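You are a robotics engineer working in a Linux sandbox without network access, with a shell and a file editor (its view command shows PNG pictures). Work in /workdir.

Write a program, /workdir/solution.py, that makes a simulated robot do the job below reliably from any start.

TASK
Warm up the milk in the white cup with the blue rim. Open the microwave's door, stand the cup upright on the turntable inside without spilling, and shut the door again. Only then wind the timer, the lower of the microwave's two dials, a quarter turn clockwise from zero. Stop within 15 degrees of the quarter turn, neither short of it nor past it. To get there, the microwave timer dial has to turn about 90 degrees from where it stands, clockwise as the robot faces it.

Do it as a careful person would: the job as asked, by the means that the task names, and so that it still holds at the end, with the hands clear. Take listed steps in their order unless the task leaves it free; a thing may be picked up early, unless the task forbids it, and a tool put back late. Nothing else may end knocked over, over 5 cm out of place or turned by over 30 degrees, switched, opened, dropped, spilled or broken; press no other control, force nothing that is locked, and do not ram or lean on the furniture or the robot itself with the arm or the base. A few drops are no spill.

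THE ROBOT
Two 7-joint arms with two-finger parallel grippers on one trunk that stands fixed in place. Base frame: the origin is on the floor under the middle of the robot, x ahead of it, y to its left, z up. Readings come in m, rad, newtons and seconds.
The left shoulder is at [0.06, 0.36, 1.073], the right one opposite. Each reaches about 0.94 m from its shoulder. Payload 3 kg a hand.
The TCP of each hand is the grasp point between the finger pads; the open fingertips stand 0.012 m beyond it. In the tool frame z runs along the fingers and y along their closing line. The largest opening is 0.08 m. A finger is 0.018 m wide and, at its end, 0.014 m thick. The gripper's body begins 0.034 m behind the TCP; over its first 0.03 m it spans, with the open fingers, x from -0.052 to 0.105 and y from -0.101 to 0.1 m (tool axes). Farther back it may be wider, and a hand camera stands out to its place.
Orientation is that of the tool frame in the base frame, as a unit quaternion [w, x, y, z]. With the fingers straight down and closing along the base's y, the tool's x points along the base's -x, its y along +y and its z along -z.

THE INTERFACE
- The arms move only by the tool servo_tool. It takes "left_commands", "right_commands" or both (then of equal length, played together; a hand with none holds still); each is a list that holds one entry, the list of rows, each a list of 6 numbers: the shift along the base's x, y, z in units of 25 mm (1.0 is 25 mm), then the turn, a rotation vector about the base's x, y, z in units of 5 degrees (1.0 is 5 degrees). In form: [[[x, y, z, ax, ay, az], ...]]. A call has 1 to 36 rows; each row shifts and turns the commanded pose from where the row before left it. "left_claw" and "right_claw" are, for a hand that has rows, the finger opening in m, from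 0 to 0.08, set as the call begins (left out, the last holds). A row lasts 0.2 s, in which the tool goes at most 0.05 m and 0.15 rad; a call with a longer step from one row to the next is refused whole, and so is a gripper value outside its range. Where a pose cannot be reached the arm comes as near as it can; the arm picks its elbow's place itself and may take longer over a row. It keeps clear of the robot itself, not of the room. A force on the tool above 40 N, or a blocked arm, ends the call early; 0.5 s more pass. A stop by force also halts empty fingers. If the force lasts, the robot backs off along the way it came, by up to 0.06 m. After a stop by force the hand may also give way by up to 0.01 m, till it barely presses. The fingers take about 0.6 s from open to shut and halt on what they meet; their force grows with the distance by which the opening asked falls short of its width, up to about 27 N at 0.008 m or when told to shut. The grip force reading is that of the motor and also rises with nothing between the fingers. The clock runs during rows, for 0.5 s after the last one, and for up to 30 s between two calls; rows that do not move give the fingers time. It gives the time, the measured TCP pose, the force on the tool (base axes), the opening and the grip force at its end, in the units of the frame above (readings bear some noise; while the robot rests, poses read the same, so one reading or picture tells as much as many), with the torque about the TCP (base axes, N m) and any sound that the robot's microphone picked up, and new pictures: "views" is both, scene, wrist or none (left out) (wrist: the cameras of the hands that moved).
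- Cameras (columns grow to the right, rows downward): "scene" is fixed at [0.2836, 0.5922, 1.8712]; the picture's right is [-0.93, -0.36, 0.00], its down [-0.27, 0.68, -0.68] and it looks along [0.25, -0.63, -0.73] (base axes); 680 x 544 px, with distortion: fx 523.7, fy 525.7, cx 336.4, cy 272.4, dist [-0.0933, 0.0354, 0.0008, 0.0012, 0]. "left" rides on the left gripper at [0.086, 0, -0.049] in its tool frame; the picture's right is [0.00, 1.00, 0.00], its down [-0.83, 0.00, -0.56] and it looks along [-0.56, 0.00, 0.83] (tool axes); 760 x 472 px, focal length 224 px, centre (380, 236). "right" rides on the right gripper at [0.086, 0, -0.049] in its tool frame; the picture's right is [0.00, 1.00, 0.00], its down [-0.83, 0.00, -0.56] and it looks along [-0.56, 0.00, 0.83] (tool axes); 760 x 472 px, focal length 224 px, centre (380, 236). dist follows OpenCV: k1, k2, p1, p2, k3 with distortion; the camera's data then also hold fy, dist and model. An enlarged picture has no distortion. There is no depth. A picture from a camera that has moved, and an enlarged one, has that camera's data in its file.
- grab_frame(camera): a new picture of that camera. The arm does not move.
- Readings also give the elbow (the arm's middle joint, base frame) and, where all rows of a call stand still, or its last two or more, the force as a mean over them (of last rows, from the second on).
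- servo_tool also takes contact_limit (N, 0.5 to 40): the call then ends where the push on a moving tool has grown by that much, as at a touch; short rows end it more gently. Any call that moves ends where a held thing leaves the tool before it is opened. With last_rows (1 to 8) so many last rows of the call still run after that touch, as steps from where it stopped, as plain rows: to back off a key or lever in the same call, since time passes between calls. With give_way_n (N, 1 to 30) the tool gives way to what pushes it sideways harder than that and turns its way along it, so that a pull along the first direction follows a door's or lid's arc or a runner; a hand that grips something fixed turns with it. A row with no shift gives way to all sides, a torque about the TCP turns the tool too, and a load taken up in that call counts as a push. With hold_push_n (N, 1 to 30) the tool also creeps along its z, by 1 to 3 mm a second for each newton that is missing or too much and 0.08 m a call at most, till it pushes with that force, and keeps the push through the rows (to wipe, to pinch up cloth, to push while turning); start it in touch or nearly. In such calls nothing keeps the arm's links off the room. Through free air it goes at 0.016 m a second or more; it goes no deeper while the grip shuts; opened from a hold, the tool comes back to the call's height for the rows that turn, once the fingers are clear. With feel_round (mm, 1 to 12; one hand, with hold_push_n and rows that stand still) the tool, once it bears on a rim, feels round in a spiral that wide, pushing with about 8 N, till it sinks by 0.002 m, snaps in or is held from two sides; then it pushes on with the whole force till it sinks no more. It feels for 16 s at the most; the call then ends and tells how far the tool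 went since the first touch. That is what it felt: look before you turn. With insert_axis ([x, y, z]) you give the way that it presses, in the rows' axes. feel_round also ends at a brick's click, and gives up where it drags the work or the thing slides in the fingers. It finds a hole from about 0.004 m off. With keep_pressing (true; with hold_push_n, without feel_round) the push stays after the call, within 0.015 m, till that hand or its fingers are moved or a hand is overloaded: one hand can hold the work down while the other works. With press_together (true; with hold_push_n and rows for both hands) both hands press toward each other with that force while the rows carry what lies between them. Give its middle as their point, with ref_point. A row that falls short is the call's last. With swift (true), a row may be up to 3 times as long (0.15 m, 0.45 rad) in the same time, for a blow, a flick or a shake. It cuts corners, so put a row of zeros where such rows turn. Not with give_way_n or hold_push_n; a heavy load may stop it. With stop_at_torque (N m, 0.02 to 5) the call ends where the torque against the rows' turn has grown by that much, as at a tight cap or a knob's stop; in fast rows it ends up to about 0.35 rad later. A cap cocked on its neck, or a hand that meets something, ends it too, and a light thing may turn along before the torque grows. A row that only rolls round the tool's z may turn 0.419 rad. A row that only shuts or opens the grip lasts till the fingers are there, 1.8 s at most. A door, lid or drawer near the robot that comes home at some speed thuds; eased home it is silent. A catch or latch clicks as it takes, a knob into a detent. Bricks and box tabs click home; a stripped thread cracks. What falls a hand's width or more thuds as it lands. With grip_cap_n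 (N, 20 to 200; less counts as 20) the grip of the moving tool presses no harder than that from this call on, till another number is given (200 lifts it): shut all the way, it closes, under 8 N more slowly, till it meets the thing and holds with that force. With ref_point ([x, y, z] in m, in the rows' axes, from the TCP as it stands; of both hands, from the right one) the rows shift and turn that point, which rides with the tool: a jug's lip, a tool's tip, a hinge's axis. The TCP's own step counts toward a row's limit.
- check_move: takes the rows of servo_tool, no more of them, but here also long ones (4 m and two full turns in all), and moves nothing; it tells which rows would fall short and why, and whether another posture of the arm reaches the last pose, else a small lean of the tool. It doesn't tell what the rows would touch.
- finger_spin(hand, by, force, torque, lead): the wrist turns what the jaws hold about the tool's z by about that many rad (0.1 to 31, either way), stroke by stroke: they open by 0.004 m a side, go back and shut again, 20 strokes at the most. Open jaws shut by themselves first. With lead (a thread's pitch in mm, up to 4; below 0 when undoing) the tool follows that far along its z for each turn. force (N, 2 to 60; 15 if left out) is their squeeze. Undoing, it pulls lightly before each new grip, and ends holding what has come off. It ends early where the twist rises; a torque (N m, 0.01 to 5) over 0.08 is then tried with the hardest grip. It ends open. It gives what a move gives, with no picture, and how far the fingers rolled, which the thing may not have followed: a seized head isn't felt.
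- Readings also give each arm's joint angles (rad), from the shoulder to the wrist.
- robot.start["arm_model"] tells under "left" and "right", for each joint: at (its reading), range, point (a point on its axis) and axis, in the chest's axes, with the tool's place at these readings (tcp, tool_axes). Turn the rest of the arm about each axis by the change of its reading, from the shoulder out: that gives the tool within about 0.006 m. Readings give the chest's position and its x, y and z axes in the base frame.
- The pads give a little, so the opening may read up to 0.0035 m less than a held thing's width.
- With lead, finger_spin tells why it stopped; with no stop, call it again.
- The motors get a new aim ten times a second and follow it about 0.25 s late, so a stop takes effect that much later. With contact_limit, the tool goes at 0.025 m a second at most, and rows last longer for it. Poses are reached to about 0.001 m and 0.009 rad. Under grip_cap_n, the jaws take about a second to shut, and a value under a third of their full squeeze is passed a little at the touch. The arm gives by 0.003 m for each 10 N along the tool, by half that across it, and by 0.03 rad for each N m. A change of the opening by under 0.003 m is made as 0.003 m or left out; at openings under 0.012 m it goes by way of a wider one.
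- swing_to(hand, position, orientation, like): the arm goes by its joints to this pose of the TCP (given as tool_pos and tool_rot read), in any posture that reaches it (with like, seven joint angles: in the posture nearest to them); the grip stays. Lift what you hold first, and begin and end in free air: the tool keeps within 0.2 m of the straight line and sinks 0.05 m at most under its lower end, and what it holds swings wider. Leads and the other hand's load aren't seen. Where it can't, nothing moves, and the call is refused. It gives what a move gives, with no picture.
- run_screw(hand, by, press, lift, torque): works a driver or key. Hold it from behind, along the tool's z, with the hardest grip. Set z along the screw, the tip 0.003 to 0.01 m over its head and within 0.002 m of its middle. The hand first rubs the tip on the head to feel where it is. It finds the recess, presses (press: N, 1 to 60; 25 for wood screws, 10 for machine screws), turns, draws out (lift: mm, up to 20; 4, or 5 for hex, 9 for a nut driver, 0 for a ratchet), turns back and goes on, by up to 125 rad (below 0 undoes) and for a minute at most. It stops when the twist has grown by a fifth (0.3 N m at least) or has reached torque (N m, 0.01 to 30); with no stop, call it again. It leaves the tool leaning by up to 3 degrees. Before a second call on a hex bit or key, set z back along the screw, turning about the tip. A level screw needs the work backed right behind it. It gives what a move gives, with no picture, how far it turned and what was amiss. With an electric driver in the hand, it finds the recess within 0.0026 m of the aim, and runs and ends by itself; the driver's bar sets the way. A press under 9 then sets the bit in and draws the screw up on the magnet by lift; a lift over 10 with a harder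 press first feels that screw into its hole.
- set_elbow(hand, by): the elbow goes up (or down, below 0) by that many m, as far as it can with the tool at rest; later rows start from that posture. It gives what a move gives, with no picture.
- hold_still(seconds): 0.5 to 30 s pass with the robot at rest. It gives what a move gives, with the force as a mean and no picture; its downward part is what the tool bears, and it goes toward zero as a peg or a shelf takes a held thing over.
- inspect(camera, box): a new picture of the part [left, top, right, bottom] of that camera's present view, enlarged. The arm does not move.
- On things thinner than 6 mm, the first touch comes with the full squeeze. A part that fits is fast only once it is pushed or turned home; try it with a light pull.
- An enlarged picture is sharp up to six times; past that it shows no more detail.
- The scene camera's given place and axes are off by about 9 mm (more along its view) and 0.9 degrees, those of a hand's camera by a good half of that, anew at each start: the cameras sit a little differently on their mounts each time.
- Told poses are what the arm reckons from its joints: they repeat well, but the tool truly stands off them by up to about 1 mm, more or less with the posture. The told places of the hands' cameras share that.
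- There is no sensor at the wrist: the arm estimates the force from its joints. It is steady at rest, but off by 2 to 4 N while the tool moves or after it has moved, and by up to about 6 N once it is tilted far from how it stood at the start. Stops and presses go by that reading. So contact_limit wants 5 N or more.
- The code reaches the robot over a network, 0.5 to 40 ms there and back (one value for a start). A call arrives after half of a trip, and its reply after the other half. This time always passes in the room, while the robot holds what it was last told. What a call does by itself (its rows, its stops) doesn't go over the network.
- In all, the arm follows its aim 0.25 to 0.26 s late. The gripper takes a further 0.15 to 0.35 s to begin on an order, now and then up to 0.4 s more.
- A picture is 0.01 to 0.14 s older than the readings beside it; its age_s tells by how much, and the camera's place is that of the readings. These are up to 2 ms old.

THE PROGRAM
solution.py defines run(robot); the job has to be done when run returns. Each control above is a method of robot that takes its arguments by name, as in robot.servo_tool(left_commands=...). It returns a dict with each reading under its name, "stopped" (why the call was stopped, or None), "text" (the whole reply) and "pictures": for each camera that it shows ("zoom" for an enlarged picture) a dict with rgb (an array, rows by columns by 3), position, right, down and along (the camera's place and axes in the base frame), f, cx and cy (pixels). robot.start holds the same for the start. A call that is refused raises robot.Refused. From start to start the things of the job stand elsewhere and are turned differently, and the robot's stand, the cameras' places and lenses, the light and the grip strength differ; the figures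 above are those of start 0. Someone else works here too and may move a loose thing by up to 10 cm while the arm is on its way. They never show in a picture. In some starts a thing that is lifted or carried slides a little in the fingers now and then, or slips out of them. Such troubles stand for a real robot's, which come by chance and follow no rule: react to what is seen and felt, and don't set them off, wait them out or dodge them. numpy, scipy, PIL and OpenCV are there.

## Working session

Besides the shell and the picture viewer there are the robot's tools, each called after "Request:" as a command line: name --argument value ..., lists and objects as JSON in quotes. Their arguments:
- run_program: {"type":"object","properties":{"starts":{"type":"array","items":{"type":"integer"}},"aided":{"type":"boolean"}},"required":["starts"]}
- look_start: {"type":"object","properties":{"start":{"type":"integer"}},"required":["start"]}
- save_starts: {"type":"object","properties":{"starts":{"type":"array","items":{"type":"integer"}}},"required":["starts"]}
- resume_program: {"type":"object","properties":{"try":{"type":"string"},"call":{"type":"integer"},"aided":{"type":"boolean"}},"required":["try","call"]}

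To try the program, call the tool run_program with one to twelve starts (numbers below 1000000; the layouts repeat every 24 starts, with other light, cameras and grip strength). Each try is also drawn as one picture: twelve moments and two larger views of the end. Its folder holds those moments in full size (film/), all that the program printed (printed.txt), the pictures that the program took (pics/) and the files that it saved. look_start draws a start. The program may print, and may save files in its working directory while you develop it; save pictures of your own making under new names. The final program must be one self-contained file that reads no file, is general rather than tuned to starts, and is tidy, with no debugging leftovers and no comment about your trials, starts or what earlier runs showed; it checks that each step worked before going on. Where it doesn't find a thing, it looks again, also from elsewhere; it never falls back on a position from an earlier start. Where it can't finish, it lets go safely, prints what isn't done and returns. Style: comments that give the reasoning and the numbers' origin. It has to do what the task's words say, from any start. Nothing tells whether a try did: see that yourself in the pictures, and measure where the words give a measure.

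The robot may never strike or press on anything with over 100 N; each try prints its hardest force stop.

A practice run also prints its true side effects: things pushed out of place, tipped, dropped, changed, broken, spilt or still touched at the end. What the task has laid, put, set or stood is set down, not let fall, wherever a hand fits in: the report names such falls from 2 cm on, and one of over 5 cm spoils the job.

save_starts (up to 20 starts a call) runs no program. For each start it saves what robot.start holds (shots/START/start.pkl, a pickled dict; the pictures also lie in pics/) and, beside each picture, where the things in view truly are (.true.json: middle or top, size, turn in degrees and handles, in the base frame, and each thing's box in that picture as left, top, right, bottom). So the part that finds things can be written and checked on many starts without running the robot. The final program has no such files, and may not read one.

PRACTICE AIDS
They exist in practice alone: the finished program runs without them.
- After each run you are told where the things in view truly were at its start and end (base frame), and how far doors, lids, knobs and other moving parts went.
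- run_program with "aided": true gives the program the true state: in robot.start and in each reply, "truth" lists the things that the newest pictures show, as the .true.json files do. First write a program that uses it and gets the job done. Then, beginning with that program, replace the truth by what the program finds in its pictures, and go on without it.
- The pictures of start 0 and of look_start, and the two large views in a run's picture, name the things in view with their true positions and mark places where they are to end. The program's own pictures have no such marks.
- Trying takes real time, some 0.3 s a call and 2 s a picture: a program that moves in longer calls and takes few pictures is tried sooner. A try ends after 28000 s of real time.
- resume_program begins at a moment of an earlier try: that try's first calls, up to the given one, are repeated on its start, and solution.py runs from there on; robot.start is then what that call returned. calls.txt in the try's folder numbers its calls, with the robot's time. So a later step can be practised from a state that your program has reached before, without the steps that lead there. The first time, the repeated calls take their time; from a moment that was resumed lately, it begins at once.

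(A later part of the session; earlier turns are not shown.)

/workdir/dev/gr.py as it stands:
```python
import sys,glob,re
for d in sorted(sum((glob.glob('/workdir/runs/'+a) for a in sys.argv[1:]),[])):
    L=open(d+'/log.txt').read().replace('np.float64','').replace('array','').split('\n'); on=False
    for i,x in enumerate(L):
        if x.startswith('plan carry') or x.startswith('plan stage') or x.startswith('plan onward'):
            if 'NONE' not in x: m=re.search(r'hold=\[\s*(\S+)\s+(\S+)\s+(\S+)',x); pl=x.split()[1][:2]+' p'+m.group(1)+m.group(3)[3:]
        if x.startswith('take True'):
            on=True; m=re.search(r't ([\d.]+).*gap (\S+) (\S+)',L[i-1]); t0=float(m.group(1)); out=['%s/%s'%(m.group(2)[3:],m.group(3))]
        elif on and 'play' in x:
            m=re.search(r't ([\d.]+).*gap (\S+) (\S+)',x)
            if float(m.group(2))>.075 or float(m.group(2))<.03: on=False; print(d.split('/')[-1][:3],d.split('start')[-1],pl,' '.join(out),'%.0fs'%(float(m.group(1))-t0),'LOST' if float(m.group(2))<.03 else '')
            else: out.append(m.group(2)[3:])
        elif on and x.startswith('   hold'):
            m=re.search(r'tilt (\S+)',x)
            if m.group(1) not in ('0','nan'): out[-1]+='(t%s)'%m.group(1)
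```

```bash
cd /workdir; python dev/sum.py '018_*'; python dev/gr.py '018_*' | cut -c1-150
```

```text
018_start75 oven 1.1mm -0.03 Fmax 5 t 226.6 do:R0.88 ca:R0.96 do:R1.36 di:R0.68
018_start76 oven 1.6mm -0.23 Fmax 10 t 322.8 do:L0.95 ca:R0.95 ca:R0.95 ca:R0.95 ca:R0.35 st:R0.88 ca:R0.99 do:L1.03 di:L1.40
       found (([ 0.0537, -0.3968,  1.13  ]), (112.0)) true (([ 0.0525, -0.3997,  1.1307]), 113, 0)
       TRAVEL FAILED
       TRAVEL FAILED
       TRAVEL FAILED
018_start77 oven 0.4mm 0.04 Fmax 8 t 248.1 do:L0.91 ca:L0.99 do:L1.12 di:R1.40
018_start78 oven 1.4mm 0.07 Fmax 14 t 236.1 do:R0.88 ca:R0.99 do:R1.38 di:R0.68
018_start79 oven 0.4mm -0.08 Fmax 8 t 234.8 do:L1.27 ca:L0.96 do:L1.51 di:R1.40
018_start80 oven 0.7mm 0.29 Fmax 13 t 246.4 do:L0.96 ca:L0.99 do:L1.33 di:L1.40
018_start81 oven 1.5mm 0.07 Fmax 9 t 265.4 do:L0.96 ca:R0.91 do:L1.48 di:L1.40
018_start82 oven 2.5mm -0.09 Fmax 11 t 386.6 do:L0.96 ca:- st:R1.00 ca:- st:R1.00 ca:- st:R0.94 ca:- st:R0.94 ca:R0.97 do:L1.12 di:L1.40
       found (([ 0.0856, -0.218 ,  1.13  ]), (94.0)) true (([ 0.0847, -0.2213,  1.1277]), 94, 0)
018_start83 oven 0.9mm -0.3 Fmax 13 t 234.2 do:L1.20 ca:L0.99 do:L1.02 di:R1.40
018_start87 oven 1.5mm 0.22 Fmax 11 t 343.7 do:R1.23 do:L1.12 ca:- st:L1.22 ca:L0.97 ca:L0.97 do:L1.12 do:L1.29 di:R1.40
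       play 19 t 166.5 left [-0.0288 -0.1994  1.1832] F [1.1, -0.9, 0.1] T [-0.16, -0.04, 0.15] gap 0.0171 0.1 STOP stopped in row 6 (left hand): the held th
       TRACE FAILED
018_start88 oven 0.8mm -0.02 Fmax 10 t 258.1 do:L1.56 do:L1.12 ca:L0.84 do:L0.77 di:R1.07
018_start97 oven 1.1mm -0.11 Fmax 8 t 324.8 do:R0.96 ca:- st:L1.93 ca:- st:R1.00 ca:R0.96 do:R1.57 di:R1.40
       HOP FAILED 0.06 right [-0.96   0.031  1.304  2.246  2.11   0.653 -0.213] [-0.0699  0.0075  0.4062  2.2512  2.1142  0.6776 -0.1941] None
       found (([ 0.1116, -0.1543,  1.13  ]), (-140.0)) true (([ 0.1136, -0.1518,  1.1311]), -139, 0)
018 75 ca p12.5 667/41.5 667 667 667 667 667 667(t1) 667 21s 
018 76 st p52.53 661/27.9 661 661 646 646 17s 
018 76 ca p18.46 669/27.7 669 669 669 669 669 669 669 22s 
018 77 ca p18.46 668/41.8 668 668 668 668 668 668 668 21s 
018 78 ca p18.46 641/33.2 641 641 641 641 641 641 641 21s 
018 79 ca p12.5 67/42.9 67 67 67 67 67 67 67 21s 
018 80 ca p18.46 64/28.7 64 64 64 64 64 64 64 24s 
018 81 ca p26.43 656/34.9 656 656 656 656 656 656 656 24s 
018 82 st p20.62 644/33.9(t2) 644(t2) 644 6s 
018 82 st p20.62 644/34.1 644 644 6s 
018 82 st p20.62 644/34.1(t1) 644(t1) 644 6s 
018 82 st p20.62 644/34.0(t1) 644(t1) 644(t1) 644(t1) 644 15s 
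018 82 ca p18.46 67/33.9 67 67 67 67 67 67 67 25s 
018 83 ca p18.46 667/34.2 667 667 667 667 667 667 667 21s 
018 87 st p5.65 642/38.0 642(t1) 642(t1) 642 642 13s 
018 87 ca p26.43 655/38.0 655 655 655 6s LOST
018 87 ca p26.43 661/37.8 661 661 661 657(t1) 657(t1) 657(t1) 657 19s 
018 88 ca p26.43 653/20.0 651 651 651 651 651 651 651 20s 
018 97 st p45.53 651/29.2 651 651 651(t1) 651 10s 
018 97 st p5.65 675/29.6 675 675 674 675 14s 
018 97 ca p26.43 651/29.0 651 651 651 65 65 65 65 18s 
```

```bash
cd /workdir && ls && wc -l src/*.py
```

```text
__pycache__
dev
pics
runs
shots
solution.py
src
start0
    6 src/00_head.py
   70 src/10_base.py
  136 src/20_shapes.py
  105 src/30_arm.py
  421 src/40_plan.py
  144 src/50_moves.py
  179 src/60_sight.py
  136 src/62_cup.py
  350 src/70_job.py
 1547 total
```

```bash
cd /workdir && cat src/00_head.py src/10_base.py src/20_shapes.py
```

```text
"""Warm up the milk: open the microwave, stand the cup on its turntable, shut it, wind the timer.

The program fits a wire model of the microwave to pictures from both hand cameras, which also
tells how those cameras sit on their mounts. Every motion is then tried on a model of the arms
and the furniture before it is made, and every step is checked by eye or by feel.
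"""
import cv2
import numpy as np
from scipy.ndimage import gaussian_filter1d, uniform_filter1d
from scipy.optimize import least_squares
from scipy.spatial.transform import Rotation

rad, deg = np.radians, np.degrees
HANDS = ("left", "right")
UP = np.array([0.0, 0.0, 1.0])


class Stuck(Exception):
    """A step cannot be done; the text says why."""


def turn(axis, angle):
    """Rotation matrices about the x, y or z axis, for one angle (rad) or an array of them."""
    i, j = {"x": (1, 2), "y": (2, 0), "z": (0, 1)}[axis]
    m = np.broadcast_to(np.eye(3), np.shape(angle) + (3, 3)).copy()
    m[..., i, i] = m[..., j, j] = np.cos(angle)
    m[..., j, i] = np.sin(angle)
    m[..., i, j] = -np.sin(angle)
    return m


def apply(m, v):
    return (m @ np.asarray(v, float)[..., None])[..., 0]


def inverse(m):
    return np.swapaxes(m, -1, -2)


def rotvec(m):
    return Rotation.from_matrix(m.reshape(-1, 3, 3)).as_rotvec().reshape(m.shape[:-1])


def matrix(v):
    return Rotation.from_rotvec(np.reshape(v, (-1, 3))).as_matrix().reshape(np.shape(v) + (3,))


def wrap(degrees):
    return (degrees + 180.0) % 360.0 - 180.0


def grid(*axes):
    """All combinations of the given values, one a row."""
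    return np.stack(np.meshgrid(*axes, indexing="ij"), -1).reshape(-1, len(axes)).astype(float)


def aim(yaw, pitch, roll=0.0):
    """Tool orientation, in degrees: fingers along yaw, tipped down by pitch, closing level.
    Roll 0 has the camera on top of the hand, roll 180 under it."""
    level = np.array([[0.0, 0.0, 1.0], [0.0, -1.0, 0.0], [1.0, 0.0, 0.0]])
    return turn("z", rad(yaw)) @ turn("y", rad(pitch)) @ level @ turn("z", rad(roll))


def line(p0, r0, p1, r1, n):
    """n poses that lead evenly from one pose to another, the first one left out."""
    t = np.arange(1, n + 1).reshape((n,) + (1,) * np.ndim(p0)) / n
    return p0 + t * (p1 - p0), matrix(t * rotvec(r1 @ inverse(r0))) @ r0


def through(poses, steps):
    """A path through several poses, with steps[i] poses on the i-th leg."""
    legs = [(poses[0][0][None], poses[0][1][None])]
    legs += [line(*a, *b, n) for a, b, n in zip(poses, poses[1:], steps)]
    return np.concatenate([p for p, _ in legs]), np.concatenate([r for _, r in legs])


# ---------------------------------------------------------------------------------------------
# The things' own measures (m), triangulated from enlarged hand-camera pictures.
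# Oven frame: the origin is on the floor under the door's hinge; x leads into the microwave,
# y to the left as one faces it, z up. The shut door's outer face is the plane x = 0.
# ---------------------------------------------------------------------------------------------
ROOF_Z = 1.130
BAR = np.array([-0.038, -0.317])          # the door's upright handle bar
BAR_WIDTH, BAR_TOP = 0.012, 1.086
DOOR_WIDTH = 0.028                        # its thickness
TIMER = np.array([0.0, -0.402, 0.957])    # the lower dial's axis where it leaves the panel
DIAL_WIDTH = 0.038
PLATE = np.array([0.180, -0.181, 0.912])  # middle of the turntable's top
ON_PLATE = 0.09                           # this near its middle a cup is 1 cm inside its 0.135 m radius
CEILING_Z, COUNTER_Z = 1.100, 0.865
CUP_RADIUS, CUP_HEIGHT = 0.034, 0.060
# The middle line of the cup's handle, as (distance from the cup's axis, height); it is 8 mm thick.
HANDLE = np.array([(0.035, 0.0495), (0.043, 0.0502), (0.051, 0.0493), (0.058, 0.0452), (0.061, 0.038),
                   (0.0595, 0.031), (0.055, 0.0255), (0.048, 0.0205), (0.041, 0.0175), (0.035, 0.016)])
HANDLE_RADIUS = 0.004

# Obstacles as boxes: x from, to, y from, to, z from, to.
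FIXED = np.array([
    (0.028, 0.37, -0.456, 0.000, CEILING_Z, ROOF_Z),   # roof
    (0.028, 0.37, -0.456, 0.000, 0.865, 0.900),    # cavity floor
    (0.028, 0.37, -0.031, 0.000, 0.865, ROOF_Z),   # left wall
    (0.028, 0.37, -0.456, -0.331, 0.865, ROOF_Z),  # right wall and works
    (0.000, 0.03, -0.456, -0.345, 0.865, ROOF_Z),  # control panel
    (0.325, 0.37, -0.456, 0.000, 0.865, ROOF_Z),   # back wall
    (0.045, 0.32, -0.316, -0.046, 0.865, 0.912),   # turntable
    (-0.036, 0.0, -0.426, -0.378, 1.030, 1.078),   # power dial
    (-0.150, 0.50, -1.450, 0.070, 0.000, 0.866),   # the dresser's lower part
    (0.194, 0.50, -1.450, 0.045, 1.213, 2.300),    # spice drawers
    (0.203, 0.50, -1.450, 0.060, 1.196, 2.300),    # their shelf
    (0.088, 0.50, -1.450, 0.070, 1.395, 2.300),    # cupboard
    (0.050, 0.10, -1.450, 0.070, 1.440, 1.560),    # its knobs
    (0.200, 0.50, 0.030, 0.070, 0.865, 1.400),     # the dresser's side
    (0.050, 0.50, -0.950, -0.460, 0.865, 0.940),   # things that lie on the counter
    (-0.080, 0.50, -1.450, -0.950, 0.865, 1.400),  # tall things at its far end
    (0.000, 0.60, 0.300, 1.500, 0.000, 1.020),     # rack beside the dresser
    (0.400, 0.60, -2.000, 2.000, 0.000, 2.300),    # wall
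    (0.167, 0.20, -1.450, -0.017, 1.324, 1.346),   # upper row of drawer knobs
] + [(0.167, 0.20, y - 0.010, y + 0.010, 1.228, 1.250) for y in -0.027 - 0.122 * np.arange(5)])
TIMER_BOX = np.array([(-0.034, 0.0, -0.421, -0.383, 0.938, 0.976)])
DOOR_BOX = np.array([(0.0, DOOR_WIDTH, -0.344, 0.0, 0.876, 1.127)])
BAR_BOX = np.array([(-0.044, 0.0, -0.323, -0.311, 0.916, BAR_TOP)])
# All that a cup on the roof may take up, wherever someone puts it; its handle can overhang.
CUP_ZONE = np.array([(-0.012, 0.37, -0.50, 0.04, ROOF_Z, 1.192)])

# The hand in its tool frame, as boxes: the figures of the robot's description, completed from
# pictures that one hand took of the other.
HAND_BOXES = np.array([
    (-0.019, 0.019, -0.101, 0.101, -0.110, -0.034),   # body
    (-0.052, -0.019, -0.016, 0.016, -0.080, -0.044),  # block opposite the camera
    (0.019, 0.080, -0.006, 0.006, -0.098, -0.064),    # the camera's stalk
])
CAMERA_CORNERS = np.array([(x, y, z) for y in (-0.013, 0, 0.013) for x, z in (
    (0.091, -0.049), (0.100, -0.058), (0.108, -0.067), (0.090, -0.083), (0.074, -0.064))])
CAMERA_AT = np.array([0.086, 0.0, -0.049])
CAMERA_LOOKS = np.array([-0.563, 0.0, 0.826])
FULL_OPEN = 0.08


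def finger_boxes(gap):
    """Both fingers at this opening: a 14 mm tip on a root that stands 12 mm farther out."""
    y = gap / 2
    return np.array([box for s in (1, -1) for box in (
        (-0.009, 0.009, *sorted((s * y, s * (y + 0.015))), -0.010, 0.012),
        (-0.010, 0.010, *sorted((s * (y + 0.004), s * (y + 0.026))), -0.034, -0.010))])


def box_distance(points, boxes):
    """Distance from each point to the nearest box; inside a box it is negative."""
    points = points.astype(np.float32)
    x, y, z = (np.ascontiguousarray(points[..., k]) for k in range(3))
    best = np.full(x.shape, 9.0, np.float32)
    for x0, x1, y0, y1, z0, z1 in boxes.astype(np.float32):
        a, b, c = np.maximum(x0 - x, x - x1), np.maximum(y0 - y, y - y1), np.maximum(z0 - z, z - z1)
        inside = np.minimum(np.maximum(np.maximum(a, b), c), 0)
        outside = np.sqrt(np.maximum(a, 0) ** 2 + np.maximum(b, 0) ** 2 + np.maximum(c, 0) ** 2)
        np.minimum(best, inside + outside, out=best)
    return best


def skin(boxes, spacing=0.02):
    """Points on the boxes' faces; the spacing is that of the smallest obstacle, a drawer knob."""
    out = []
    for box in boxes.reshape(-1, 3, 2):
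        g = grid(*(np.linspace(a, b, int(np.ceil((b - a) / spacing - 0.1)) + 1) for a, b in box))
        out.append(g[(np.isclose(g, box[:, 0]) | np.isclose(g, box[:, 1])).any(1)])
    return np.concatenate(out)


def hand_skin(gap):
    return np.concatenate([skin(HAND_BOXES), skin(finger_boxes(gap)), CAMERA_CORNERS])


def ring(radius, z, n):
    a = np.arange(n) * 2 * np.pi / n
    return np.stack([radius * np.cos(a), radius * np.sin(a), np.full(n, z)], 1)


def handle_line(heading):
    """The middle line of the cup's handle from the cup's foot, for headings in degrees."""
    flat = np.insert(HANDLE, 1, 0.0, axis=1)
    return flat @ inverse(turn("z", rad(heading)))


class Oven:
    """Where the microwave stands in the base frame, and how far its door is open (degrees)."""

    def __init__(self, x, y, z, yaw):
        self.origin, self.yaw, self.door = np.array([x, y, z]), yaw, 0.0
        self.axes = turn("z", rad(yaw))

    def to_base(self, points):
        return points @ self.axes.T + self.origin

    def to_oven(self, points):
        return (points - self.origin) @ self.axes

    def pose(self, p, r):
        """A pose of the oven frame, in the base frame."""
        return self.to_base(p), self.axes @ r


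def door_axes(angle):
    """The door swings clockwise as seen from above."""
    return turn("z", -rad(angle))


def room_distance(points, door, more=TIMER_BOX):
    """Distance from sets of points (..., n, 3) of the oven frame to the furniture and more boxes."""
    return np.minimum(box_distance(points, np.concatenate([FIXED, more])),
                      box_distance(points @ door_axes(door), np.concatenate([DOOR_BOX, BAR_BOX])))
```

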